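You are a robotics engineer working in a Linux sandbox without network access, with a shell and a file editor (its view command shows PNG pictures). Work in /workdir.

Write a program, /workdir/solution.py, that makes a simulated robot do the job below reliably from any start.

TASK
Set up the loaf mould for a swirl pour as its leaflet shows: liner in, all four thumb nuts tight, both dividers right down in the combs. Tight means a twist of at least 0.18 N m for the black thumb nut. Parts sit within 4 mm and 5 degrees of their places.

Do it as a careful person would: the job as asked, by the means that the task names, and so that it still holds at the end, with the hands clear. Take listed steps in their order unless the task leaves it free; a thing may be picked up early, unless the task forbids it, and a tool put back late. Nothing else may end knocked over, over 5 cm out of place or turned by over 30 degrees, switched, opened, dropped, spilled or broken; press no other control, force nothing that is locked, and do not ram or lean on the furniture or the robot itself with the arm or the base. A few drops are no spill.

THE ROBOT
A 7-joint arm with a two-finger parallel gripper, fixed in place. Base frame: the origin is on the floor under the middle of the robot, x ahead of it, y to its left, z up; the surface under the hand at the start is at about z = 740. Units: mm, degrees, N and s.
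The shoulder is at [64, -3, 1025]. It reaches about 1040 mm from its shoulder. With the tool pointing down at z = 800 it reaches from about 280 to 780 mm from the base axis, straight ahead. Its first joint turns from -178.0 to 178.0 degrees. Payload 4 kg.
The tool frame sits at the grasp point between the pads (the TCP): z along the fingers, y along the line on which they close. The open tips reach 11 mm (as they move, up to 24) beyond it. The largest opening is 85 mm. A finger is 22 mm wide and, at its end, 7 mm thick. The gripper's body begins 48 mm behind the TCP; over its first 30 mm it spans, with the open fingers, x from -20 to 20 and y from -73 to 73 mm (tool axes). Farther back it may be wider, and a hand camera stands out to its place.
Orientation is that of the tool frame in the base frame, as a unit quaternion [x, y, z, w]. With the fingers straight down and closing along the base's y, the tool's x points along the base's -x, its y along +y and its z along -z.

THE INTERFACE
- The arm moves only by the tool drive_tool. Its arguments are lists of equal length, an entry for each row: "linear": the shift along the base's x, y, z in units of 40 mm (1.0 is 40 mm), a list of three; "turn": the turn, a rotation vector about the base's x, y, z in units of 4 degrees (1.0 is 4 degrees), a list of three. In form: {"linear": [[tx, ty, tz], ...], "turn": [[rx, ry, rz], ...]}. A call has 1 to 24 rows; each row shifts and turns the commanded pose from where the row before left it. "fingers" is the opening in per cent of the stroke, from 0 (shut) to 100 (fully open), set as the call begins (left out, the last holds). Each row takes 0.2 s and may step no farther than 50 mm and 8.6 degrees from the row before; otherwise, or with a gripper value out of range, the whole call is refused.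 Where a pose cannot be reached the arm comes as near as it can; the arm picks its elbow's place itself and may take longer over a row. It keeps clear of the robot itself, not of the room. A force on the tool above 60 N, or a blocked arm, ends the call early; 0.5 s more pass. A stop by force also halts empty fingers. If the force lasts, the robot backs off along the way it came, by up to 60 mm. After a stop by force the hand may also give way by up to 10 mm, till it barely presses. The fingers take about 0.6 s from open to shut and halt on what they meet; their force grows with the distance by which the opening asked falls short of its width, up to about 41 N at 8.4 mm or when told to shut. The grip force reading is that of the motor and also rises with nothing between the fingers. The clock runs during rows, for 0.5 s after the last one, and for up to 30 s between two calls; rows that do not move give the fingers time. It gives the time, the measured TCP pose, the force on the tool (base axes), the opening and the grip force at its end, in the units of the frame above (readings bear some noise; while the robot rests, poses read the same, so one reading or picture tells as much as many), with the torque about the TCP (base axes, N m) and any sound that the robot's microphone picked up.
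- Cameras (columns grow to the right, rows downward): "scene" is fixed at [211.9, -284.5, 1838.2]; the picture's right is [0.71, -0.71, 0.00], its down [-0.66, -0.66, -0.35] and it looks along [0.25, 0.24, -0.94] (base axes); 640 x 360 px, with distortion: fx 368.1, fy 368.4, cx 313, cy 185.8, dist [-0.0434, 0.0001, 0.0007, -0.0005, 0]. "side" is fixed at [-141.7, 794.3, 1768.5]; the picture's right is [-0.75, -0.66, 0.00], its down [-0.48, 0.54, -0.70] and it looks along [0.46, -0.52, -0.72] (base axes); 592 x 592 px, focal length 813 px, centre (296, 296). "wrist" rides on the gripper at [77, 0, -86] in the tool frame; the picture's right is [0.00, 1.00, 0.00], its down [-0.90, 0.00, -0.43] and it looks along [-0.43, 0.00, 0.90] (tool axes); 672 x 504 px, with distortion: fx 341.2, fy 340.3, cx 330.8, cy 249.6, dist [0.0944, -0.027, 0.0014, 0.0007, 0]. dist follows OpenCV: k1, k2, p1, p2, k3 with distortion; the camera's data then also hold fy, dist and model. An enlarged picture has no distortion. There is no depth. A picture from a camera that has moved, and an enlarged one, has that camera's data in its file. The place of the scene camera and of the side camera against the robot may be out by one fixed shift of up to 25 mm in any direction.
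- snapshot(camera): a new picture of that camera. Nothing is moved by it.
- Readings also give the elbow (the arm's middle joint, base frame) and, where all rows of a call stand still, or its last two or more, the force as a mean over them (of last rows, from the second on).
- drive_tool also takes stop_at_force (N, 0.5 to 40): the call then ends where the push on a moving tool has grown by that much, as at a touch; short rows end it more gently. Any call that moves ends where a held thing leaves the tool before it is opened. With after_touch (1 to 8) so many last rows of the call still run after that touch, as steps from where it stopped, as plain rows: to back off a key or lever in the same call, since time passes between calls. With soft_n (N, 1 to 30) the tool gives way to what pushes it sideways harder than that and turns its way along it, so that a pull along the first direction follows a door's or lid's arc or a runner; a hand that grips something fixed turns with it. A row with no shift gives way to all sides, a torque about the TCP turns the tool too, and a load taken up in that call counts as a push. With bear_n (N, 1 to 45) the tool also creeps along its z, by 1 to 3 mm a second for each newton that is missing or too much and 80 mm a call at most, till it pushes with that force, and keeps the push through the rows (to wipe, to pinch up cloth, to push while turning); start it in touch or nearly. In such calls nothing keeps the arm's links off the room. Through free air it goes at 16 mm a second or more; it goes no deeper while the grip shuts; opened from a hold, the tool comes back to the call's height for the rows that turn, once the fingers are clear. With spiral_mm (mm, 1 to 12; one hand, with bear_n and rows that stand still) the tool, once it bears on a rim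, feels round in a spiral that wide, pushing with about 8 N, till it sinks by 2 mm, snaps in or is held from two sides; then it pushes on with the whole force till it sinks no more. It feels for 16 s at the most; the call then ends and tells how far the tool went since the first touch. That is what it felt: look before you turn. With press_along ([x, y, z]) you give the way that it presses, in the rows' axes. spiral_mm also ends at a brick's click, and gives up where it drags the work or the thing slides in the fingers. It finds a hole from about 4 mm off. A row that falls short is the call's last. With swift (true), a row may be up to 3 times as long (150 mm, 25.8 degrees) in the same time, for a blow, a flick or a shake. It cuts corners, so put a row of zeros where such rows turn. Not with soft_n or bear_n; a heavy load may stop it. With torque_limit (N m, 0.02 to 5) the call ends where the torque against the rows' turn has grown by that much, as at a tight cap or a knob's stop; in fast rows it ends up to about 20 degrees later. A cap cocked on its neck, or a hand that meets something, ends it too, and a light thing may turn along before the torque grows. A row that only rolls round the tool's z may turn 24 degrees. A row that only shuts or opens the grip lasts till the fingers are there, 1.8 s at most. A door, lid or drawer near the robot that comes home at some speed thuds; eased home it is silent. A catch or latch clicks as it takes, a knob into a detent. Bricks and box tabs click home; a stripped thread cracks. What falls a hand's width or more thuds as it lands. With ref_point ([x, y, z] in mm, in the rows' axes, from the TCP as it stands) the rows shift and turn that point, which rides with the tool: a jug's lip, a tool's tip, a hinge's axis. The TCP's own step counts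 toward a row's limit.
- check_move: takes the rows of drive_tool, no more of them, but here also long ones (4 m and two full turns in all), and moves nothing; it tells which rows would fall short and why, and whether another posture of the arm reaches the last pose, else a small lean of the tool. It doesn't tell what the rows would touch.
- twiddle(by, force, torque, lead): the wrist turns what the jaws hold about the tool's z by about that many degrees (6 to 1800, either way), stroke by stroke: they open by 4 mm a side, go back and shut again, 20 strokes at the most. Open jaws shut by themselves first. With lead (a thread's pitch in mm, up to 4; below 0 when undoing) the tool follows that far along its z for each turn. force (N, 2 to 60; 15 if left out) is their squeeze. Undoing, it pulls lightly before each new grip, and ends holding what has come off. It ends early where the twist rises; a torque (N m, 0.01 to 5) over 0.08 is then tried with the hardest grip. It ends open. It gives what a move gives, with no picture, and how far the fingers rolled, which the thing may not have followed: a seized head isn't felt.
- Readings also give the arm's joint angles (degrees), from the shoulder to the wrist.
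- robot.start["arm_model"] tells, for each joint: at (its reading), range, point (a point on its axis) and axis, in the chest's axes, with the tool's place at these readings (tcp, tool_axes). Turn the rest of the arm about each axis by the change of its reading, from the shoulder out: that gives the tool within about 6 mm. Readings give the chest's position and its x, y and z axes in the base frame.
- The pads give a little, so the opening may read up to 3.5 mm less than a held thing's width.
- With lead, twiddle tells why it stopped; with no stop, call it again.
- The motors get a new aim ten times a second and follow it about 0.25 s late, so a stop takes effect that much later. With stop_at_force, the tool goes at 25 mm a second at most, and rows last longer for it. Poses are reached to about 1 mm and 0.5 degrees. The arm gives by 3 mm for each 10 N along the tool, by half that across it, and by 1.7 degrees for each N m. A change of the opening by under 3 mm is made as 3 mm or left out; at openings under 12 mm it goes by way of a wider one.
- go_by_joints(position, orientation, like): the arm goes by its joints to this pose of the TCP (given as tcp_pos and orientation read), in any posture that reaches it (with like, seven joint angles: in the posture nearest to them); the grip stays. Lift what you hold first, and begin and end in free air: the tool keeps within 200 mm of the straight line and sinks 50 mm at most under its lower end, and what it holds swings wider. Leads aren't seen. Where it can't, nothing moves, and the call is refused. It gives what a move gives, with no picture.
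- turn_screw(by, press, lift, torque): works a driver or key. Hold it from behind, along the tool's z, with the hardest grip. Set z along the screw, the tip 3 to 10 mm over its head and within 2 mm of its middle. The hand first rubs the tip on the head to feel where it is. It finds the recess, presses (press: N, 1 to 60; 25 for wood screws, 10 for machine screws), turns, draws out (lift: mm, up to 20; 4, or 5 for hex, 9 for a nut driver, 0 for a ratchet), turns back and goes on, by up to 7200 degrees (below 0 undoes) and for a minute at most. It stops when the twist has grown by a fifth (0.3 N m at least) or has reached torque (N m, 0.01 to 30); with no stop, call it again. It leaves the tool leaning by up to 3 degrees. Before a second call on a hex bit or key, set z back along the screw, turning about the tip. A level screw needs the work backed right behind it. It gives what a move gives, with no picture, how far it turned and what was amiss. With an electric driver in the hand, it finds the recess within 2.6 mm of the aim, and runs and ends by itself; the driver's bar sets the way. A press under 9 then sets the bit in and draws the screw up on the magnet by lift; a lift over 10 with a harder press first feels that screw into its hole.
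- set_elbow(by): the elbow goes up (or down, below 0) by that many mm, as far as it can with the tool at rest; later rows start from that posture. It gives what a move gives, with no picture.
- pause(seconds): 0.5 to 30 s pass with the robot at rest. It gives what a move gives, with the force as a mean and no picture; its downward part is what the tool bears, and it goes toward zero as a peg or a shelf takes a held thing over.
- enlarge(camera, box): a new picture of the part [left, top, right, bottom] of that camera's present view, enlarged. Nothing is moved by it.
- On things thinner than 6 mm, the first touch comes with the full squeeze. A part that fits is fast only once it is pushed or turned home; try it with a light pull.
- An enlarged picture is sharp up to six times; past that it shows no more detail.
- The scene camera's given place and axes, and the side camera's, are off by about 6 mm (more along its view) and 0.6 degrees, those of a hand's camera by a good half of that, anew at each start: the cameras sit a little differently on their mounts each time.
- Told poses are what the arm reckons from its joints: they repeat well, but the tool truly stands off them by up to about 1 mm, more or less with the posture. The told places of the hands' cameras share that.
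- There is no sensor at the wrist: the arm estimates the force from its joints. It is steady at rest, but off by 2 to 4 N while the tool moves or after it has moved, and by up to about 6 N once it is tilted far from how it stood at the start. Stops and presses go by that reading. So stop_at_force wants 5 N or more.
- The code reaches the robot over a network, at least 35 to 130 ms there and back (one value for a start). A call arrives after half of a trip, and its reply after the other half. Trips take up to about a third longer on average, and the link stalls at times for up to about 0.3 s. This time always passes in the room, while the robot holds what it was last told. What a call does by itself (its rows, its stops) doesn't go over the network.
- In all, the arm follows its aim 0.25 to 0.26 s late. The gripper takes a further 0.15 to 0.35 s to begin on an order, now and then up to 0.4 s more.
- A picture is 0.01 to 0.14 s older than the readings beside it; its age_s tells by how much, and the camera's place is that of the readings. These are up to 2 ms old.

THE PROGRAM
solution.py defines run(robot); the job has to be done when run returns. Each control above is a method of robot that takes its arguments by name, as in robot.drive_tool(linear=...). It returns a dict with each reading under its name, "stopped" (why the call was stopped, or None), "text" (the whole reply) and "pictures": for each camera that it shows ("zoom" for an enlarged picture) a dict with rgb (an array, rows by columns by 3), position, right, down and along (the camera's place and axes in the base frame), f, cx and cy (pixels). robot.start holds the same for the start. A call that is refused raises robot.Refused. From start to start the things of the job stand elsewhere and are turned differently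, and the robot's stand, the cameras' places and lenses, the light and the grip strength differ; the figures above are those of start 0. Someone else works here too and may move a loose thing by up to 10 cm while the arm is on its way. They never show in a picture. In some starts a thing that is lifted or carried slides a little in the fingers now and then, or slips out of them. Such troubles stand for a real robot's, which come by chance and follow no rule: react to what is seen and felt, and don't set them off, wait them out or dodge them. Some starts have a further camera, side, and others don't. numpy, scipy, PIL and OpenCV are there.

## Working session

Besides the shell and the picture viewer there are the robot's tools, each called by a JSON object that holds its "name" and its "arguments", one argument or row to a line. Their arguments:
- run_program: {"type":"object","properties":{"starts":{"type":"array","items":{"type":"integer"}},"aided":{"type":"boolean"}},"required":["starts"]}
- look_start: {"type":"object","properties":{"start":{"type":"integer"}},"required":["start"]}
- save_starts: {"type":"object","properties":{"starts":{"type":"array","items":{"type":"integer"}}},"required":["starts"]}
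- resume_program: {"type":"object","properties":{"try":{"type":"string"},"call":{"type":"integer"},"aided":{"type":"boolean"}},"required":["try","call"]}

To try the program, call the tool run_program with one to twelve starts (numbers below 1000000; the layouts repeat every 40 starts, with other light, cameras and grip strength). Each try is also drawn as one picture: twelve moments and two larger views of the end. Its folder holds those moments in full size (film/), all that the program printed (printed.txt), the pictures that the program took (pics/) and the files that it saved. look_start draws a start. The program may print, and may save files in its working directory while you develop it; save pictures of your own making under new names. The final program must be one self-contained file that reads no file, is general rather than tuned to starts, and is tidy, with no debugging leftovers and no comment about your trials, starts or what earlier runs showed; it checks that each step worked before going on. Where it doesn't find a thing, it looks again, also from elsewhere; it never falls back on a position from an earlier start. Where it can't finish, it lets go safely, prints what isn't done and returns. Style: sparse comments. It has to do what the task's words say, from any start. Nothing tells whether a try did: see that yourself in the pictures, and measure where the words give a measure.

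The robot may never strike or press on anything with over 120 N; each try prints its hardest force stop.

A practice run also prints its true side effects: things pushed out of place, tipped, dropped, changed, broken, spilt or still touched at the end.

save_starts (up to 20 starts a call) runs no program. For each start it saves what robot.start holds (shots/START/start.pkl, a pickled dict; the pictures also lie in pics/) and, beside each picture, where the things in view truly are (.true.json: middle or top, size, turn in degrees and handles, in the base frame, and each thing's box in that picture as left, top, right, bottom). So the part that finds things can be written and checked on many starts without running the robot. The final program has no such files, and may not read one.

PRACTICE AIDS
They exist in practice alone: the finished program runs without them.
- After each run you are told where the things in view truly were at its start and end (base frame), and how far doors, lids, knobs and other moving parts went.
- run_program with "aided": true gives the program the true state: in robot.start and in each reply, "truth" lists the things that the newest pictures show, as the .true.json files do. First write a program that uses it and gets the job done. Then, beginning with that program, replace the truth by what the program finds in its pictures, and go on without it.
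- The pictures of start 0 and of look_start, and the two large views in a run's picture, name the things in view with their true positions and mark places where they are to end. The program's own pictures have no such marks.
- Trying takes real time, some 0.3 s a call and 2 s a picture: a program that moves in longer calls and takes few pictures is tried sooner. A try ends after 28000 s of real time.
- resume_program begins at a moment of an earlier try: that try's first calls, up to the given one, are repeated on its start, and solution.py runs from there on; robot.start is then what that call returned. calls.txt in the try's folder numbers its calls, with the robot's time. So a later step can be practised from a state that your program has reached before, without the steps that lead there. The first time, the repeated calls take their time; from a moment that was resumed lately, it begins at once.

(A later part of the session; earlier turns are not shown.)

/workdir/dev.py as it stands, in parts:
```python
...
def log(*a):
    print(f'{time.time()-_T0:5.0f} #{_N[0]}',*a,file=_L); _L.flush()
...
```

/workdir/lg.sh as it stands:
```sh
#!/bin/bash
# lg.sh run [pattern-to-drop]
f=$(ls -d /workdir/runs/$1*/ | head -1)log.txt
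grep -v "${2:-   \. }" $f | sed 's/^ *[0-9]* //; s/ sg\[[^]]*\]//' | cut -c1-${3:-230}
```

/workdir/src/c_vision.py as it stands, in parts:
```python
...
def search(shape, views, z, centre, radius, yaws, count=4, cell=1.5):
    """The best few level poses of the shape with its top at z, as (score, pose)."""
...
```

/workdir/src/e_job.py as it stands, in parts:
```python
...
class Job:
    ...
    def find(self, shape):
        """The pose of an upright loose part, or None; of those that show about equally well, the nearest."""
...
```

```bash
cd /workdir; cat > rl.sh <<'E'
#!/bin/bash
# rescue log
for d in /workdir/runs/$1*/; do echo "== $d"; grep -E "${2:-DROP|SLIP|ASKEW|plan|closer|in hand|rest|down|TROUBLE|SAVE done|ALL DONE|stock|carried}" $d/log.txt | python3 -c "
import sys,re,numpy as np
cur=''
for l in sys.stdin:
    l=re.sub(r'\s+',' ',l).replace('[ ','[').replace(' ]',']').strip()
    m=re.search(r'(DROP|SLIPPED) (\w+)',l)
    if m: cur=m[2]
    if 'SLIPPED' in l and prev.find('DROP')>=0: continue
    prev=l
    if 'carried' in l:
        a=[float(x) for x in re.findall(r'-?\d+\.?\d*',l.split('carried')[1])[:6]]
        if max(map(abs,a))<2.5: continue
    if 'stock' in l:
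        e=re.search(r'TRUTH \[(.*?)\] tilt (\d+)',l)
        if e and max(abs(float(x)) for x in e[1].split())<3 and int(e[2])<3: continue
    l=re.sub(r'(\d\.\d)\d+',r'\1',l) if 'closer' in l or 'down' in l or 'rest' in l else l
    print(l.split(' ',1)[1][:${3:-190}])
"; done
E
chmod +x rl.sh; ./rl.sh 032
```

```text
== /workdir/runs/032_start101/
#55 DROP long wall 2 18
#86 plan 443 of 2836 rests 0 best 1 usual True 1.1+0.0 w12.0 slant 0 [-45. 0. 42.6][0. 180. 0.]
#86 plan 443 of 2836 rests 0 best 1 usual True 1.1+0.0 w12.0 slant 0 [-45. 0. 42.6][0. 180. 0.]
#96 closer [0.2 -0.0 2.6][0.2 0.6 0.] [(90, 201), (90, 201), (34, 217), (34, 219)] 0.9 TRUTH [-1.4 -0.5 -4.9] tilt 0/0.4 yaw -7.0
#123 SAVE done1 123
#141 DROP long wall 3 18
#172 stock divider 125 0.77/456 hue 0.71 [503.27 299.01 801.86][-0.4 -3.21 173.06] TRUTH [1.5 -1.8 -0.9] tilt 5/2.1 yaw -7.0
#172 stock long wall 338 0.81/1104 hue 1.00 [508.08 330.71 790.28][9.82 165.38 62.97] TRUTH [1.1 -0.7 1.1] tilt 41/138.3 yaw -7.0
#172 plan 14 of 2836 rests 84 best 520 usual False 9.1+29.2 w12.0 slant 79 [149.2 0. -9.5][109.5 0. -142.8]
#172 plan 14 of 2836 rests 84 best 520 usual False 9.1+29.2 w12.0 slant 79 [149.2 0. -9.5][109.5 0. -142.8]
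#184 closer [1.0 1.9 -3.1][0.2 -0.7 -0.0] [(54, 142), (53, 142), (15, 174), (14, 180)] 0.8 TRUTH [0.1 -2.7 4.2] tilt 41/138.6 yaw -7.0
#187 rest [496.3 -383.5 897.1][92.4 -50.6 92.4] 23.2 room 6.0 slant 15
#197 in hand [2.15 -0.52 -1.26][-0.27 -4.04 0.04] 0.88/250 TRUTH [-6.1 0.1 0.9] tilt 93/86.2 yaw -52.0
#197 rest [338.7 -124.0 885.7][71.1 -68.0 71.1] 23.9 room 6.0 slant 11
#205 in hand [-1.37 0.01 4.33][-0. 0.23 -0.31] 0.93/248 TRUTH [-0.9 0.5 0.4] tilt 90/90.0 yaw 169.0
#207 down [0.2 -0.7 -0.0][-0.1 -0.0 0.2]
#210 plan 418 of 2836 rests 84 best 776 usual False 3.7+10.5 w12.0 slant 90 [0. 0. -40.6][-0. 0. -180.]
#219 closer [2.5 -0.4 1.5][-0.2 0.4 0.0] [(39, 138), (39, 138), (43, 120), (44, 119)] 0.7 TRUTH [-3.4 1.2 -2.7] tilt 90/89.6 yaw 2.0
#222 rest [588.7 -34.0 779.2][-130.0 124.4 0.] 4.5 room 6.0 slant 0
#231 in hand [-0.14 -0.21 -3.52][0.03 1.71 -0.07] 1.00/40 TRUTH [-1.7 1.5 2.] tilt 0/178.3 yaw 92.0
#233 down [0.1 -0.6 -1.6][-0.1 -0.1 -0.2]
#236 plan 589 of 2836 rests 0 best 2 usual True 0.9+0.0 w12.0 slant 0 [-45. 0. -42.6][0. 0. -180.]
#244 closer [-1.7 -0.6 -3.5][0.4 -0.2 -0.2] [(88, 210), (88, 209), (30, 229), (21, 266)] 0.9 TRUTH [-0.4 1.4 4.8] tilt 0/179.5 yaw 93.0
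#270 SAVE done2 270
#314 SAVE done3 314
#330 SLIPPED short wall
#359 stock divider 256 0.98/528 hue 0.78 [499.19 263.35 801.9][0.16 6.75 172.97] TRUTH [1.1 0.4 -0.9] tilt 5/4.5 yaw -7.0
#359 stock divider 120 0.74/507 hue 0.88 [503.26 298.75 801.53][-0.29 -1.94 173.09] TRUTH [1.5 -2.1 -0.6] tilt 5/1.3 yaw -7.0
#359 plan 222 of 2684 rests 0 best 0 usual True 0.7+0.0 w12.0 slant 0 [-5. 0. 38.6][180. 0. 0.]
#359 plan 222 of 2684 rests 0 best 0 usual True 0.7+0.0 w12.0 slant 0 [-5. 0. 38.6][180. 0. 0.]
#369 closer [0.0 0.5 0.1][-0.0 0. -0.3] [(68, 152), (67, 152), (67, 152), (68, 152)] 0.9 TRUTH [1.2 -0.4 -2.1] tilt 0/0.5 yaw -97.0
#378 DROP short wall 2 4
#409 stock divider 192 0.95/422 hue 0.86 [498.99 263.33 802.31][0.43 6.73 172.93] TRUTH [0.9 0.3 -1.3] tilt 5/4.5 yaw -7.0
#409 stock divider 84 0.73/359 hue 0.80 [503.39 299.72 801.5][-0.69 -3.33 172.91] TRUTH [1.5 -1.1 -0.5] tilt 5/2.2 yaw -7.0
#440 stock divider 256 0.97/543 hue 0.86 [499.09 263.22 802.15][0.23 6.84 172.95] TRUTH [1.1 0.3 -1.2] tilt 5/4.5 yaw -7.0
#440 stock divider 194 0.89/497 hue 0.80 [503.54 301.43 802.13][-0.57 -6.88 172.99] TRUTH [1.5 0.7 -1.1] tilt 5/4.6 yaw -7.0
#440 SAVE done4 440
#457 DROP liner 2 17
#483 plan 1007 of 3696 rests 0 best 1 usual True 0.9+0.0 w9.2 slant 0 [-40. 33.9 49.7][0. 180. 0.]
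#483 plan 1007 of 3696 rests 0 best 1 usual True 0.9+0.0 w9.2 slant 0 [-40. 33.9 49.7][0. 180. 0.]
#493 closer [0.4 -0.0 0.7][0.6 -0.1 0.0] [(82, 217), (14, 199), (14, 199), (82, 217)] 0.8 TRUTH [-1.4 0.9 -1.8] tilt 0/0.5 yaw -86.0
#513 SAVE done5 513
#531 DROP comb 1 28
#562 plan 239 of 2178 rests 0 best 1 usual True 1.4+0.0 w51.0 slant 1 [0. 0. 16.6][0. 180. 0.]
#562 plan 239 of 2178 rests 0 best 1 usual True 1.4+0.0 w51.0 slant 1 [0. 0. 16.6][0. 180. 0.]
#572 closer [1.0 -0.2 -0.5][0.2 -0.2 -0.0] [(73, 262), (10, 291), (-52, 286), (-61, 278)] 0.7 TRUTH [-2. 0.4 -0.4] tilt 0/0.8 yaw -87.0
#594 SAVE done6 594
#640 plan 258 of 2178 rests 0 best 0 usual True 1.1+0.0 w51.0 slant 0 [0. 0. 16.6][180. 0. 0.]
#640 plan 258 of 2178 rests 0 best 0 usual True 1.1+0.0 w51.0 slant 0 [0. 0. 16.6][180. 0. 0.]
#648 closer [-0.0 0.0 -0.7][0.9 -0.1 -0.0] [(88, 268), (31, 278), (-76, 278), (-52, 262)] 0.8 TRUTH [-0.5 0.3 -0.6] tilt 0/1.1 yaw -96.0
#656 DROP comb 3 4
#687 stock divider 208 0.99/421 hue 0.89 [499.04 263.34 802.16][0.21 6.68 172.95] TRUTH [1. 0.4 -1.2] tilt 5/4.4 yaw -7.0
#687 stock divider 82 0.72/373 hue 0.80 [503.6 299.76 801.48][-1.05 -3.49 172.82] TRUTH [1.7 -1. -0.5] tilt 5/2.4 yaw -7.0
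== /workdir/runs/032_start102/
#63 DROP long wall 1 16
#94 stock divider 152 0.79/529 hue 0.69 [529.93 200.5 800.42][1.49 0.02 4.66] TRUTH [1.3 2.4 0.5] tilt 5/1.5 yaw 5.0
#94 stock long wall 588 0.93/1379 hue 1.00 [536.6 233.41 788.99][6.94 -166.9 -62.88] TRUTH [-1.4 -0.4 -0.3] tilt 41/138.7 yaw 5.0
#94 plan 4 of 2836 rests 100 best 960 usual False 16.8+10.2 w12.0 slant 44 [-135. 0. -52.7][-23.4 -0. 178.4]
#94 plan 4 of 2836 rests 100 best 960 usual False 16.8+10.2 w12.0 slant 44 [-135. 0. -52.7][-23.4 -0. 178.4]
#103 closer [-0.5 2.0 -1.5][-0.0 -0.2 0.6] [(76, 183), (76, 183), (40, 161), (40, 161)] 0.9 TRUTH [-0.8 -2.4 1.2] tilt 41/138.7 yaw 5.0
#106 rest [541.9 -469.1 789.6][-42.6 174.8 0.] 4.2 room 6.0 slant 15
#115 in hand [4.29 -0.3 -2.01][-0.2 2.14 0.28] 0.70/118 TRUTH [1.8 -1.8 12.4] tilt 5/178.2 yaw 27.0
#117 down [-0.3 -1.7 -4.3][0.3 -0.4 0.0]
#120 plan 345 of 2836 rests 0 best 3 usual True 0.9+0.0 w12.0 slant 0 [45. 0. -42.6][-0. -0. 0.]
#130 closer [1.8 -0.6 -3.4][-0.5 0.3 -0.3] [(45, 206), (44, 200), (29, 212), (-3, 214)] 0.7 TRUTH [2.5 -1.4 4.1] tilt 0/179.4 yaw 28.0
#154 SAVE done1 154
#172 DROP long wall 4 18
#202 stock divider 193 0.89/496 hue 0.74 [529.57 203.57 800.76][4.55 0.16 4.68] TRUTH [1.4 -0.7 0.3] tilt 5/4.5 yaw 5.0
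#233 stock divider 158 0.80/533 hue 0.62 [529.78 201.09 800.49][1.69 -0. 4.67] TRUTH [1.4 1.8 0.5] tilt 5/1.7 yaw 5.0
#233 stock long wall 493 0.89/1256 hue 0.98 [524.15 216.4 789.97][7.41 -178.45 -18.76] TRUTH [-1.8 -0.5 -0.1] tilt 12/168.0 yaw 5.0
#233 plan 10 of 2836 rests 100 best 1288 usual False 9.1+10.2 w12.0 slant 12 [135. 0. -40.6][-0. 0. -180.]
#233 plan 10 of 2836 rests 100 best 1288 usual False 9.1+10.2 w12.0 slant 12 [135. 0. -40.6][-0. 0. -180.]
#242 closer [0.4 0.1 0.5][0.0 -0.2 0.0] [(42, 115), (42, 115), (12, 87), (12, 86)] 0.8 TRUTH [-2.2 -0.7 -0.6] tilt 12/168.0 yaw 5.0
#245 rest [541.9 -469.1 789.6][-42.6 174.8 0.] 4.2 room 6.0 slant 0
#254 in hand [0.09 0.55 3.45][-0.88 -1.35 -0.27] 0.82/100 TRUTH [-2.4 0.4 -6.7] tilt 1/178.5 yaw 28.0
#256 down [-0.7 -0.8 5.2][0.3 0.1 0.0]
#259 plan 345 of 2836 rests 0 best 2 usual True 0.9+0.0 w12.0 slant 0 [-45. 0. -42.6][0. 0. -180.]
#267 closer [-1.6 0.9 -1.8][0.0 -0.3 0.1] [(104, 249), (102, 243), (24, 243), (20, 263)] 0.9 TRUTH [-0.7 -0.9 2.5] tilt 0/179.7 yaw 27.0
#292 SAVE done2 292
#310 DROP short wall 4 14
#340 stock divider 124 0.84/371 hue 0.84 [529.78 203.81 800.45][4.59 0.25 4.71] TRUTH [1.1 -0.9 0.6] tilt 5/4.6 yaw 5.0
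#340 stock short wall 213 0.90/536 hue 0.90 [555.27 4.27 797.11][-77.06 63.73 77.14] TRUTH [0.1 -1.6 -0.6] tilt 90/89.9 yaw -169.0
#340 plan 30 of 2684 rests 192 best 1841 usual False 6.2+8.7 w12.0 slant 30 [-9. 0. 44.1][0. 120. 0.]
#340 plan 30 of 2684 rests 192 best 1841 usual False 6.2+8.7 w12.0 slant 30 [-9. 0. 44.1][0. 120. 0.]
#349 closer [0.1 -0.0 0.3][0.3 0.0 0.3] [(51, 116), (51, 116), (51, 116), (51, 116)] 0.9 TRUTH [-0. -1.6 -0.9] tilt 90/90.0 yaw -169.0
#352 rest [541.9 -469.1 785.6][-0. -0. -122.6] 2.7 room 6.0 slant 60
#362 in hand [0.88 -0.09 -4.5][-0.03 -4.04 -0.13] 0.71/80 TRUTH [1.9 0.4 -3.3] tilt 180/3.9 yaw -33.0
#364 down [-0.2 0.0 5.1][-0.0 -0.2 0.0]
#367 plan 316 of 2684 rests 0 best 0 usual True 0.7+0.0 w12.0 slant 0 [-5. 0. 38.6][180. 0. 0.]
#376 closer [0.3 -0.4 0.3][-0.5 -0.0 0.3] [(64, 152), (64, 152), (64, 152), (63, 152)] 0.9 TRUTH [0.3 1. -1.] tilt 180/0.5 yaw -33.0
#409 SAVE done3 409
#453 SAVE done4 453
#534 TROUBLE Trouble('the mould is not in sight')
== /workdir/runs/032_start103/
#55 DROP long wall 1 16
#86 plan 168 of 2836 rests 0 best 0 usual True 10.6+0.0 w12.0 slant 0 [45. 0. 42.6][180. 0. 0.]
#86 plan 168 of 2836 rests 0 best 0 usual True 10.6+0.0 w12.0 slant 0 [45. 0. 42.6][180. 0. 0.]
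#95 closer [-0.5 -0.1 1.3][-0.2 -0.0 0.0] [(75, 164), (75, 164), (20, 259), (26, 267)] 0.9 TRUTH [0.9 1.3 -2.1] tilt 0/0.4 yaw 9.0
#120 SAVE done1 120
#138 DROP long wall 3 18
#169 stock divider 208 0.92/489 hue 0.93 [539.73 150.67 801.28][4.42 0.18 8.89] TRUTH [0.3 0.3 -0.3] tilt 5/4.4 yaw 9.0
#169 stock long wall 630 0.93/1453 hue 1.00 [528.09 197.96 770.47][9.32 -127.94 -118.55] TRUTH [-1. -0.4 0.9] tilt 86/94.4 yaw 8.0
#169 plan 4 of 2836 rests 88 best 2591 usual False 13.0+29.1 w77.0 slant 4 [135. 9.5 0.][90. -0. 0.]
#169 plan 4 of 2836 rests 88 best 2591 usual False 13.0+29.1 w77.0 slant 4 [135. 9.5 0.][90. -0. 0.]
#179 closer [-0.3 0.0 -0.1][-0.2 0.0 0.1] [(128, 261), (128, 261), (56, 120), (56, 120)] 0.9 TRUTH [-0.7 -0.5 1.1] tilt 86/94.2 yaw 8.0
#182 rest [507.5 -526.5 896.8][-23.5 -87.7 -23.5] 23.1 room 6.0 slant 90
#194 in hand [-0.45 -0.12 -0.28][0.06 2.07 0.13] 0.87/130 TRUTH [-0.5 6.6 -0.8] tilt 90/90.3 yaw 7.0
#196 down [-0.1 -0.4 -0.8][0.1 -0.1 0.2]
#199 plan 364 of 2836 rests 88 best 1381 usual False 3.8+10.4 w12.0 slant 30 [0. 0. 38.1][-0. -120. -0.]
#208 closer [-0.6 0.3 0.4][0.1 0.2 -0.5] [(-18, 156), (-18, 156), (-42, 128), (-46, 142)] 0.3 TRUTH [0.7 10.9 -4.9] tilt 91/89.7 yaw 150.0
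#238 stock long wall 288 0.84/857 hue 0.85 [513.48 -518.76 896.7][23.61 87.63 -23.6] TRUTH [0.7 1.4 0.9] tilt 90/89.9 yaw 59.0
#238 plan 338 of 2836 rests 68 best 1213 usual False 4.5+10.4 w12.0 slant 30 [-45. -0. -38.1][-0. 60. 0.]
#238 plan 338 of 2836 rests 68 best 1213 usual False 4.5+10.4 w12.0 slant 30 [-45. -0. -38.1][-0. 60. 0.]
#249 closer [-0.6 -0.6 -1.6][0.7 -0.5 -0.0] [(86, 181), (86, 178), (53, 168), (53, 166)] 0.9 TRUTH [1.4 2.1 2.5] tilt 90/89.4 yaw 59.0
#252 rest [651.0 -180.3 778.6][-127.2 127.3 0.] 4.4 room 6.0 slant 60
#262 in hand [-1.2 -0.12 -4.92][-0.17 0.5 0.17] 0.94/126 TRUTH [4.4 -0.7 4.] tilt 179/179.2 yaw -91.0
#264 down [-0.7 -1.0 -4.1][0.0 -0.4 -0.3]
#267 plan 527 of 2836 rests 0 best 2 usual True 0.9+0.0 w12.0 slant 0 [-45. 0. -42.6][0. 0. -180.]
#278 closer [2.8 0.3 -3.4][-0.9 0.0 -0.4] [(32, 227), (34, 215), (36, 203), (38, 209)] 0.6 TRUTH [1.8 -1.3 4.1] tilt 180/179.1 yaw -90.0
#304 SAVE done2 304
#322 DROP short wall 2 14
#351 stock divider 227 0.98/476 hue 0.88 [545.57 112.87 801.19][-4.41 -0.58 8.87] TRUTH [1.4 -0.1 -0.2] tilt 5/4.4 yaw 9.0
#351 stock divider 120 0.82/377 hue 0.97 [539.55 150.82 801.64][4.56 0.01 8.92] TRUTH [0.5 0.1 -0.7] tilt 4/4.6 yaw 9.0
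#351 stock short wall 88 0.66/548 hue 1.00 [494.54 70.86 785.14][123.18 9.97 4.2] TRUTH [0.8 -3.7 0.] tilt 51/123.5 yaw -81.0
#351 plan 80 of 2684 rests 184 best 281 usual False 3.9+8.7 w74.0 slant 19 [0. 12.8 0.][58.1 58.1 -75.7]
#351 plan 80 of 2684 rests 184 best 281 usual False 3.9+8.7 w74.0 slant 19 [0. 12.8 0.][58.1 58.1 -75.7]
#361 closer [0.0 -1.3 0.6][1.5 -0.4 -0.6] [(59, 170), (59, 170), (59, 170), (59, 170)] 0.8 TRUTH [0.8 -2.4 -0.5] tilt 51/125.0 yaw -81.0
#364 rest [507.5 -526.5 786.3][-127.2 127.3 0.] 2.7 room 6.0 slant 75
#374 in hand [0.16 -0.39 2.17][-0.88 2.46 -0.2] 0.99/132 TRUTH [-0.2 -0.4 0.4] tilt 3/177.3 yaw 179.0
#376 down [1.0 -0.4 -3.7][-0.5 0.0 0.3]
#379 plan 311 of 2684 rests 0 best 2 usual True 0.8+0.0 w12.0 slant 0 [5. 0. -38.6][0. 0. -180.]
#389 closer [0.6 0.1 -0.2][0.6 -0.2 0.4] [(58, 152), (58, 152), (58, 152), (58, 152)] 0.8 TRUTH [-1.2 -1.5 1.6] tilt 0/179.3 yaw 180.0
#422 SAVE done3 422
#440 DROP short wall 1 9
#471 stock divider 252 0.98/525 hue 0.94 [545.55 112.56 801.28][-4.49 -0.44 8.9] TRUTH [1.5 0.2 -0.3] tilt 5/4.5 yaw 9.0
#471 stock divider 239 0.93/558 hue 0.99 [539.57 150.54 801.26][4.54 0.19 8.88] TRUTH [0.5 0.4 -0.3] tilt 5/4.5 yaw 9.0
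#471 plan 109 of 2684 rests 0 best 0 usual True 0.7+0.0 w12.0 slant 0 [-5. 0. 38.6][180. 0. 0.]
#471 plan 109 of 2684 rests 0 best 0 usual True 0.7+0.0 w12.0 slant 0 [-5. 0. 38.6][180. 0. 0.]
#480 closer [-0.3 0. -0.][0.2 -0.2 0.2] [(68, 152), (68, 152), (68, 152), (68, 152)] 0.9 TRUTH [1.2 1.1 -1.4] tilt 0/0.7 yaw -81.0
#512 SAVE done4 512
#530 DROP liner 4 16
#561 stock liner 283 0.72/1258 hue 0.93 [489.13 -437.44 792.61][-13.58 -99.47 134.79] TRUTH [-0.7 0.4 -0.8] tilt 73/72.9 yaw -105.0
#561 plan 139 of 3696 rests 48 best 297 usual False 7.2+9.3 w9.2 slant 82 [17.1 -33.9 45.6][-0. -120. -0.]
#561 plan 139 of 3696 rests 48 best 297 usual False 7.2+9.3 w9.2 slant 82 [17.1 -33.9 45.6][-0. -120. -0.]
#570 closer [-0.7 -0.6 0.0][-0.3 -0.1 -0.4] [(106, 223), (-39, 184), (-39, 184), (106, 223)] 0.9 TRUTH [0. 1. -0.9] tilt 73/73.3 yaw -105.0
#573 rest [661.0 -210.7 776.6][0. 0. 89.9] 3.3 room 6.0 slant 60
#584 in hand [-1.29 0.16 -0.28][0.2 0.53 0.25] 0.99/178 TRUTH [1.1 -0.9 -0.2] tilt 1/0.6 yaw -180.0
#586 down [-0.7 -0.7 -0.4][0. 0.2 -0.]
#589 plan 835 of 3696 rests 0 best 1 usual True 0.9+0.0 w9.2 slant 0 [-40. 33.9 49.7][0. 180. 0.]
#597 closer [0.0 0.4 3.0][2.1 -0.3 -0.] [(102, 210), (-10, 199), (-10, 199), (102, 210)] 0.9 TRUTH [0.7 -2.5 -3.7] tilt 0/2.2 yaw 180.0
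#617 SAVE done5 617
#635 DROP comb 4 11
#667 stock comb 179 0.69/932 hue 0.84 [496.54 -355.91 761.38][-0.99 -8.62 169.92] TRUTH [-1.3 -1.1 -0.5] tilt 7/5.8 yaw 80.0
#667 plan 94 of 2178 rests 126 best 1719 usual False 7.2+8.6 w22.0 slant 6 [-42.5 14.5 22.9][0. 180. 0.]
#667 plan 94 of 2178 rests 126 best 1719 usual False 7.2+8.6 w22.0 slant 6 [-42.5 14.5 22.9][0. 180. 0.]
#676 closer [0.7 -0.2 -0.8][-0.2 -0.2 -0.0] [(81, 248), (47, 202), (-80, 285), (-68, 285)] 0.8 TRUTH [-2. -0.9 0.4] tilt 7/6.1 yaw 80.0
#679 rest [447.5 -436.5 758.8][-0. -0. -150.0] 2.6 room 6.0 slant 0
#688 in hand [-0.81 0.05 0.17][0.3 0.9 -0.05] 0.83/118 TRUTH [-2.2 0. 1.4] tilt 1/0.7 yaw 120.0
#690 down [0.0 0.9 -1.3][0.0 -0.0 0.1]
#693 plan 359 of 2178 rests 0 best 1 usual True 1.2+0.0 w51.0 slant 0 [0. 0. 16.6][0. 180. 0.]
#701 closer [-0.9 1. -0.5][1.0 0.2 -0.0] [(62, 238), (21, 284), (-71, 238), (-59, 238)] 0.7 TRUTH [-1.5 -0.2 -0.3] tilt 0/1.1 yaw 120.0
#721 SAVE done6 721
#755 SAVE done7 755
#755 ALL DONE
```

```bash
cd /workdir; ./lg.sh 032_start102 NOTHING 200 | awk '/SAVE done4/,0' | grep -v "cand\|go_by" | cut -c1-210 | head -50; ./lg.sh 032_start101 | awk '/SAVE done6/,/plan/' | grep -v carried | cut -c1-150 | head -20; python3 - <<'E'
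import cv2,numpy as np,glob
d='/workdir/runs/032_start103/'
ims=[cv2.imread(d+f) for f in ('i194_0.jpg','i194_1.jpg')]
d='/workdir/runs/032_start102/'
ims+=[cv2.imread(d+'i115_0.jpg'),cv2.imread(sorted(glob.glob(d+'pics/*'))[-2].replace('.json','.png'))]
cv2.imwrite('/workdir/v/a.png',np.vstack([np.hstack(ims[:2]),np.hstack(ims[2:])]))
E
```

```text
#453 SAVE done4 453
#454    . drive 1 [ 0.    0.   29.83] {} t 733.3 p 532.2 -59.9 960.7 F -2.1 -1.8 -0.2 M 0.1 -0.25 0.13 g 85.2 0.0 j -4 27 4 87 -1 66 6
#462    . drive 2 [  0.34   0.17 -52.98] {} t 745.0 p 575.1 -322.6 907.6 F 0.8 0.2 0.8 M -0.17 0.08 0.28 g 85.2 0.0 j -32 47 2 60 -1 73 36
#464 hover liner [536.10 -358.97 823.45 y3.62 t0.08] sh1.00/1.00/126
#465    . drive 1 [0. 0. 0.] {'fingers': 26.11764705882353} t 747.7 p 574.9 -322.4 907.3 F 1.0 0.6 0.7 M -0.22 0.09 0.26 g 22.8 0.2 j -32 47 2 60 -1 73 36
#466    . drive 2 [ -0.18  -0.55 -49.65] {'stop_at_force': 15} t 750.3 p 574.8 -322.9 857.0 F 0.5 -0.6 1.5 M 0.01 -0.01 0.29 g 22.8 0.0 j -32 50 0 64 0 66 36
#467    . drive 1 [ -0.08  -0.05 -20.35] {'stop_at_force': 10} t 751.9 p 574.0 -322.7 836.9 F -0.4 -2.0 1.0 M 0.26 -0.07 0.29 g 22.8 0.1 j -32 51 0 67 0 62 36
#468    . drive 1 [0. 0. 0.] {'fingers': 0.0} t 753.1 p 574.0 -322.8 837.1 F -0.2 -2.6 1.0 M 0.26 -0.01 0.28 g 9.2 31.9 j -32 51 0 67 0 62 36
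#469    . drive 3 [ 0.  0. 30.] {} t 754.2 p 573.9 -323.1 866.7 F -0.9 -0.5 -1.1 M -0.08 -0.06 0.31 g 9.2 32.3 j -32 49 0 65 0 66 36
#469 SAVE held4 469
#470    . drive 17 [ -9.29 161.54  96.66] {} t 758.2 p 565.4 -162.2 963.9 F -0.8 -1.9 -2.3 M 0.1 -0.22 0.27 g 9.2 32.3 j -6 35 22 76 -13 73 -64
#472 size liner grip [-39.65 -33.95 -13.4 ][ 2.21 -0.17  0.09] 0.99/0.99/73 TRUTH [ 0.4  0.1 -0.3] tilt 1/2.0 yaw 178.0
#472   mould [ 0.35 -0.82 -0.41][-0.01 -0.01 -0.09] 0.89/116
#473    . drive 2 [  0.01   1.15 -43.97] {'stop_at_force': 12} t 762.8 p 565.8 -160.6 919.0 F 0.5 -1.2 0.2 M 0.03 -0.06 0.34 g 9.2 32.8 j -5 38 22 78 -14 68 -65
#475 size liner grip [-39.63 -33.94 -13.09][ 3.23 -0.25  0.11] 1.00/1.00/73 TRUTH [ 0.9 -0.3 -0.6] tilt 1/1.4 yaw 177.0
#475   mould [-0.66  0.06  0.2 ][ 0.    0.04 -0.09] 0.87/94
#475 REL [-1.07 -0.01 74.18][ 1.32 -0.24  0.04]
#476    . drive 1 [ 0.2  -1.15 -2.14] {} t 765.7 p 565.3 -161.7 917.5 F -1.2 0.0 -0.4 M -0.17 -0.27 0.3 g 9.2 32.4 j -6 39 22 76 -14 70 -65
#477    . drive 17 [  0.71   0.03 -64.54] {'stop_at_force': 8} t 767.3 p 566.4 -161.8 910.2 F 1.3 -0.8 -0.4 M -0.06 0.18 0.24 g 9.2 32.9 j -6 40 22 76 -14 70 -65 stopped in row 5: the force on the too
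#477 height 66.64112577995502
#478    . drive 3 [0. 0. 0.] {'bear_n': 12, 'press_along': [0, 0, -1], 'spiral_mm': 3} t 776.1 p 583.7 -161.9 862.4 F 1.9 -1.9 4.1 M 0.27 0.22 0.3 g 12.7 32.8 j -6 51 22 65 -13 78 -67 the tool went si
#478 height spiral 23.625377894451105
#479    . drive 20 [0. 0. 0.] {'bear_n': 18, 'press_along': [0, 0, -1]} t 780.7 p 585.1 -161.8 852.6 F -0.8 1.2 16.3 M -0.09 0.3 0.44 g 13.3 33.2 j -6 52 22 65 -13 77 -67
#479 height push 13.715769569405836
#480    . drive 1 [0. 0. 0.] {'fingers': 26.11764705882353} t 782.7 p 585.4 -161.8 853.1 F -0.6 -0.7 0.5 M -0.03 -0.17 0.32 g 22.0 0.0 j -6 52 22 65 -13 78 -67
#481    . drive 3 [ 6.29 -0.1  29.33] {} t 783.9 p 589.4 -162.3 872.9 F -0.9 -0.2 0.4 M -0.21 -0.06 0.32 g 22.0 0.1 j -6 51 22 63 -13 80 -67
#482    . drive 4 [63.61 -2.84 46.67] {'fingers': 100} t 785.3 p 652.8 -165.5 919.5 F -2.1 -0.9 -0.1 M -0.03 -0.36 0.49 g 85.2 0.1 j -9 60 22 34 -14 99 -72
#485    . drive 5 [-127.14    6.54   26.57] {'fingers': 100} t 788.4 p 524.8 -158.7 945.9 F 0.2 -0.3 -0.4 M -0.06 0.17 0.38 g 85.2 0.1 j -4 38 23 74 -10 81 -66
#487   mould [ 0.1  -0.29 -0.12][-0.01 -0.05 -0.03] 0.34/373
#487   mould [ 0.1  -2.46 -0.47][ 0.   -0.07  0.09] 0.31/376
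#488    . drive 1 [0. 0. 0.] {'fingers': 100.0} t 793.6 p 525.3 -158.8 945.6 F -0.1 -0.2 -0.6 M -0.09 0.12 0.39 g 85.2 0.0 j -5 38 23 74 -10 81 -66
#489    . drive 21 [-102.02 -130.    114.54] {} t 798.5 p 423.9 -288.8 1060.7 F 0.6 -2.0 0.3 M 0.15 0.1 0.18 g 85.2 0.0 j -47 11 4 96 -20 60 58
#490    . drive 1 [-0.62  0.   -0.56] {} t 799.2 p 422.7 -289.0 1059.1 F -0.9 -1.9 0.1 M 0.13 -0.13 0.23 g 85.2 0.0 j -47 11 4 96 -20 60 58
#490 carried [-0.93  0.2   0.74][-0.18 -0.1   0.32] [-50.  11.  -0.  96. -19.  60.  57.] [-46.6, 10.8, 3.6, 96.2, -19.9, 60.0, 57.8]
#493    . drive 7 [  0.21 130.08   0.54] {} t 802.4 p 423.2 -158.6 1060.6 F 0.5 -2.0 0.1 M 0.18 0.04 0.35 g 85.2 0.0 j -36 -1 -3 109 -14 54 40
#494    . drive 1 [-0.19 -0.32 -0.76] {} t 803.1 p 423.3 -158.8 1059.7 F 0.1 -2.2 1.0 M 0.18 0.05 0.39 g 85.2 0.1 j -36 0 -3 109 -14 54 40
#494 carried [ 0.22 -0.12  0.24][-0.07  0.01 -0.25] [-33.  -1.  -0. 109. -15.  54.  40.] [-35.7, -0.5, -2.8, 108.8, -14.5, 53.8, 39.8]
#497    . drive 6 [ -0.19 130.14   0.17] {} t 806.1 p 422.9 -28.4 1059.5 F 0.7 -3.1 1.3 M 0.33 0.24 0.37 g 85.2 0.0 j -26 -7 -16 115 -8 50 13
#498    . set_e 0  {'by': 200} t 806.9 p 422.9 -29.2 1059.6 F 0.7 -2.7 1.6 M 0.25 0.24 0.35 g 85.2 0.1 j -26 -7 -16 114 -8 50 14 out of reach, approached as far as the arm can: row 1
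#499    . drive 1 [0.21 0.44 0.27] {} t 807.7 p 422.9 -29.2 1059.8 F 1.1 -1.4 1.4 M 0.04 0.26 0.27 g 85.2 0.1 j -26 -7 -16 114 -7 51 12
#499 carried [-0.22  0.44 -0.01][-0.09 -0.1  -0.13] [ -7.  -7.  -0. 115.  -3.  51.   8.] [-25.6, -6.8, -16.3, 114.2, -6.6, 50.8, 12.3]
#502    . drive 7 [150.03   0.28   0.57] {} t 810.9 p 573.3 -28.5 1060.0 F -0.3 -0.9 1.2 M 0.04 -0.03 0.24 g 85.2 0.1 j -17 22 -20 78 8 71 -3
#503    . set_e 0  {'by': 200} t 811.8 p 573.0 -28.6 1060.3 F -0.6 -0.9 1.7 M 0.02 -0.05 0.24 g 85.2 0.0 j -17 22 -20 78 8 70 -3 out of reach, approached as far as the arm can: row 1
#504    . drive 1 [-0.07 -0.22 -0.13] {} t 812.6 p 573.0 -28.6 1060.4 F -0.6 -0.9 1.7 M 0.05 -0.06 0.23 g 85.2 0.0 j -17 22 -20 78 8 70 -3
#504 carried [ 0.11 -0.22 -0.22][0.1  0.21 0.12] [-4. 21. -0. 79. -1. 70.  4.] [-17.0, 22.3, -20.1, 78.4, 8.0, 70.5, -3.1]
#507    . drive 7 [   0.06 -130.44   -0.29] {} t 815.7 p 573.4 -159.2 1059.9 F -0.6 -0.3 2.9 M -0.26 0.05 0.28 g 85.2 0.0 j -30 26 -18 73 6 73 13
#508    . set_e 0  {'by': 200} t 816.6 p 573.3 -158.8 1059.9 F -0.1 -0.3 2.6 M -0.23 0.11 0.27 g 85.2 0.1 j -30 26 -17 73 6 73 13 out of reach, approached as far as the arm can: row 1
#509    . drive 1 [-0.24 -0.14  0.11] {} t 817.4 p 572.5 -159.1 1060.3 F 0.5 -0.7 1.0 M -0.18 0.13 0.23 g 85.2 0.0 j -30 26 -18 73 5 73 14
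#509 carried [-0.5   0.16 -0.38][0.1  0.21 0.12] [-19.  24.  -0.  73.  -3.  73.  20.] [-30.1, 25.6, -17.7, 73.0, 5.1, 72.7, 13.6]
#512    . drive 7 [   0.38 -129.44   -0.6 ] {} t 820.5 p 573.2 -289.1 1059.9 F 0.3 0.4 2.1 M -0.18 0.17 0.17 g 85.2 0.1 j -40 34 -16 59 4 79 27
#594 SAVE done6 594
#601   cand comb 0.81 [394.26 -377.51 766.38 y-4.33 t0.32] sh0.89/0.77/360
#601   cand comb 0.27 [345.37 -402.45 766.19 y175.52 t0.08] sh0.32/0.22/311
#601   cand comb 0.24 [740.34 -313.74 765.78 y4.67 t0.03] sh0.25/0.23/180
#601   cand comb 0.24 [455.58 -123.67 765.81 y163.69 t0.01] sh0.17/0.12/35
#601   cand comb 0.24 [738.71 -372.21 765.70 y-85.71 t0.03] sh0.22/0.20/180
#605 hover comb [394.14 -377.20 766.29 y-4.33 t0.32] sh0.89/0.77/180
#640   mould [0.01 0.39 0.1 ][ 0.1  -0.05 -0.04] 0.77/1396
#640   stock comb 132 0.65/897 hue 0.93 [ 407.57 -334.46  759.34][ 0.04 -0.18 -6.23] TRUTH [-0.6  0.4 -1.3] tilt 0/0.2 yaw -96.0
#640   spots [ 388.17 -512.    757.  ] [ 512.17 -440.    757.  ] [ 592.17 -494.    757.  ] [ 444.17 -478.    757.  ]
#640   plan 258 of 2178 rests 0 best 0 usual True 1.1+0.0 w51.0 slant 0 [ 0.    0.   16.62][180.   0.   0.]
```

View /workdir/v/a.png

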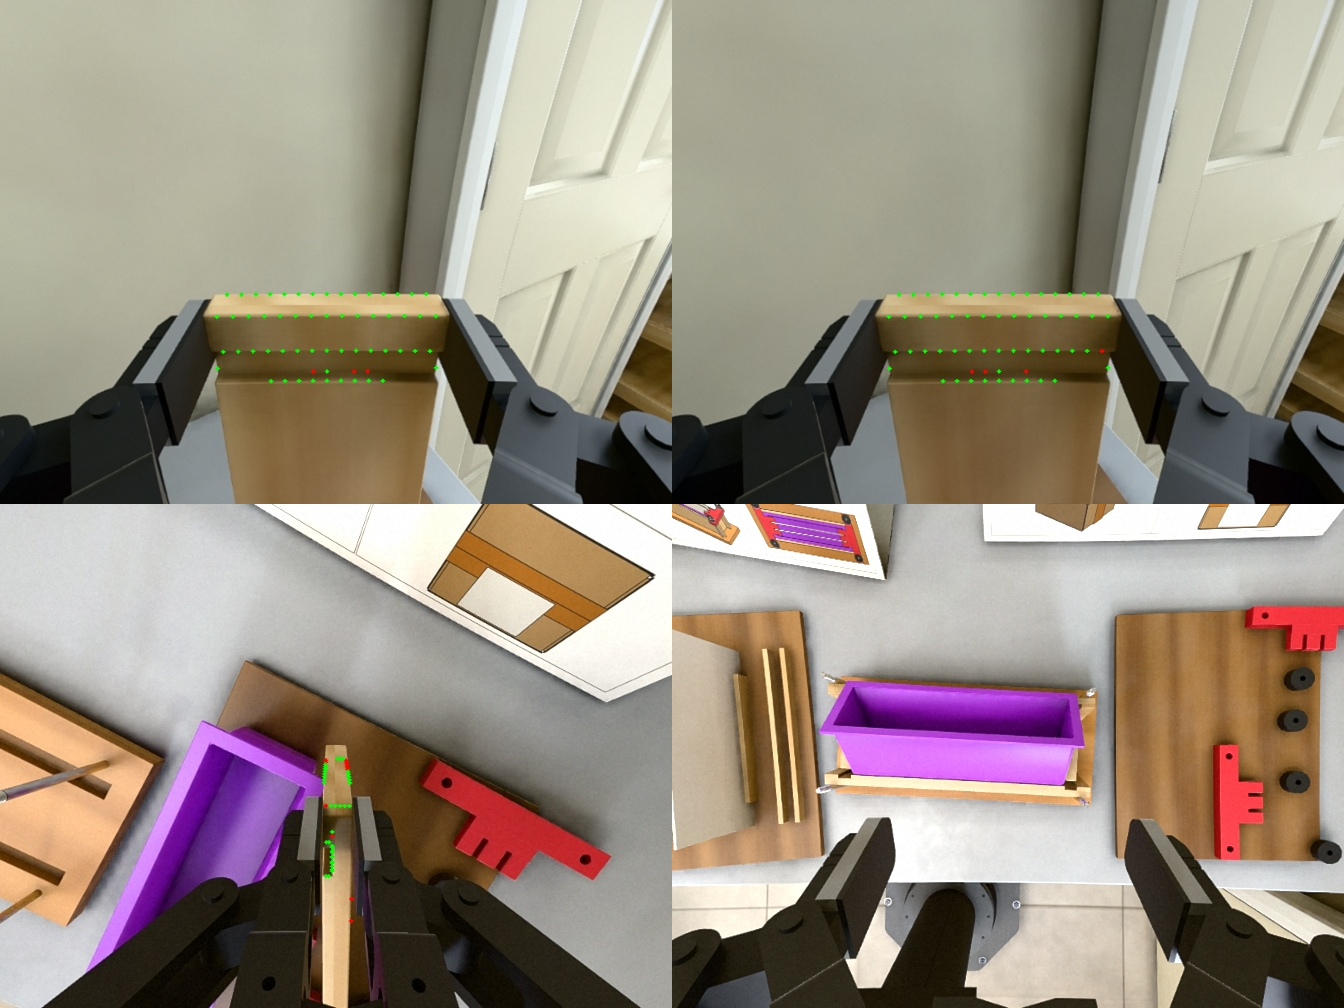

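```bash
cd /workdir; ./lg.sh 032_start101 NOTHING | awk '/#605 hover/,/#612/' | cut -c1-220; for d in runs/029_* runs/03[012]_*; do awk -v d=${d#runs/} '/size liner/{on=1; s=$0} on&&/REL/{sub(/.*TRUTH/,"",s); r=$0; sub(/.*REL/,"",r); printf "%s %s REL%s ", d, s, r} on&&/height/{printf "h%.0f ", $NF} on&&/placed liner|TROUBLE|SLIPPED|DROP/{print ""; on=0}' $d/log.txt; done | sed 's/  */ /g' | cut -c1-170
```

```text
#605 hover comb [394.14 -377.20 766.29 y-4.33 t0.32] sh0.89/0.77/180
#606    . drive 1 [0. 0. 0.] {'fingers': 75.29411764705883} t 966.5 p 392.9 -391.6 847.0 F 2.0 -1.6 1.7 M 0.3 0.28 -0.01 g 64.4 0.0 j -49 39 1 88 -1 52 46
#607    . drive 2 [ -0.24  -0.05 -50.25] {'stop_at_force': 15} t 969.0 p 392.3 -391.6 796.1 F 4.2 -0.2 2.6 M -0.07 0.54 0.08 g 64.4 0.0 j -49 44 1 91 -1 45 47
#608    . drive 1 [  0.36  -0.05 -20.35] {'stop_at_force': 10} t 970.4 p 392.8 -392.7 779.6 F 2.0 0.4 7.2 M 0.13 0.38 0.06 g 64.7 1.8 j -50 46 1 91 -1 44 47
#609    . drive 1 [0. 0. 0.] {'fingers': 0.0} t 972.0 p 394.0 -395.5 784.8 F 0.9 -0.5 14.6 M -0.08 0.42 -0.01 g 0.0 32.4 j -49 45 1 91 -1 44 46
#610    . drive 1 [0. 0. 0.] {'fingers': 75.29411764705883} t 973.9 p 393.7 -395.5 784.4 F 2.1 -0.3 1.8 M 0.11 0.3 0.04 g 64.4 0.1 j -49 45 1 91 -1 44 46
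#611    . drive 3 [ 0.    0.12 30.  ] {} t 975.1 p 392.4 -392.0 806.1 F 2.5 0.0 -0.5 M -0.02 0.32 -0.1 g 64.4 0.1 j -49 43 1 91 -1 46 46
#612    . drive 1 [0. 0. 0.] {'fingers': 100.0} t 977.1 p 392.3 -392.0 805.6 F 2.6 0.0 -0.4 M -0.06 0.34 -0.07 g 85.1 0.1 j -49 43 1 91 -1 46 46
029_start3 [ 1.2 -0.9 -0.6] tilt 1/1.3 yaw 171.0 REL [-0.48 -0.12 74.67][ 1.23 -0.42 -0.26] h10 
029_start45 [ 0.5 -0.7 -0.9] tilt 0/0.4 yaw -180.0 REL [ 0.11 -0.55 75.61][0.41 0.18 0.29] h9 

029_start53 [ 0.8 -0.2 -0.8] tilt 1/1.4 yaw -180.0 REL [ 0.12 -0.34 74.47][ 1.26 -0.62 0.11] h9 
030_start70 [-1.1 -0. -0.2] tilt 0/0.1 yaw 176.0 REL [ 0.12 0.12 75.31][ 0.14 0.01 -0.48] h9 
031_start62 [ 0.8 -1.5 -0.2] tilt 0/0.7 yaw 177.0 REL [-1.01 0.07 75.16][ 0.76 -0.1 -0.31] h9 
031_start72 [-2.8 -0.1 1.2] tilt 1/1.2 yaw -177.0 REL [ 0.25 -0.66 75.42][ 1.17 -0.15 -0.08] h9 
031_start76 [ 1.7 -0.8 -2.5] tilt 0/0.7 yaw 180.0 REL [ 0.09 -0.69 74.77][0.67 0.12 0.21] h9 
031_start82 [-0.5 0.3 -0.7] tilt 1/0.5 yaw -177.0 REL [ 0.25 -0.45 75.24][ 0.54 -0.13 0.17] h9 
031_start84 [-5.8 1. 0.4] tilt 2/0.7 yaw -180.0 REL [ 0.05 -0.27 75.48][ 0.68 0.2 -0.39] h26 h26 
031_start87 [0.1 0.8 0.4] tilt 0/0.4 yaw 0.0 REL [-0.56 0.16 75.34][ 0.31 -0.23 0.07] h9 
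031_start88 [ 0.8 -0.7 -0.9] tilt 1/0.7 yaw 0.0 REL [ 0.46 -0.49 75.42][ 0.58 0.39 -0.17] h9 
031_start91 [-0.3 -0.7 0.8] tilt 1/1.4 yaw 178.0 REL [ 0.21 0.18 74.64][1.39 0.17 0.13] h10 
032_start101 [-0.2 1.7 0.3] tilt 1/0.5 yaw 3.0 REL [ 1.18 -0.29 75.26][ 0.53 -0.17 -0. ] h8 
032_start102 [ 0.9 -0.3 -0.6] tilt 1/1.4 yaw 177.0 REL [-1.07 -0.01 74.18][ 1.32 -0.24 0.04] h67 h24 h14 
032_start103 [ 0.6 -2.4 -2. ] tilt 2/0.3 yaw 180.0 REL [-0.09 -0.12 74.2 ][ 0.35 0.01 -0.02] h8 
```

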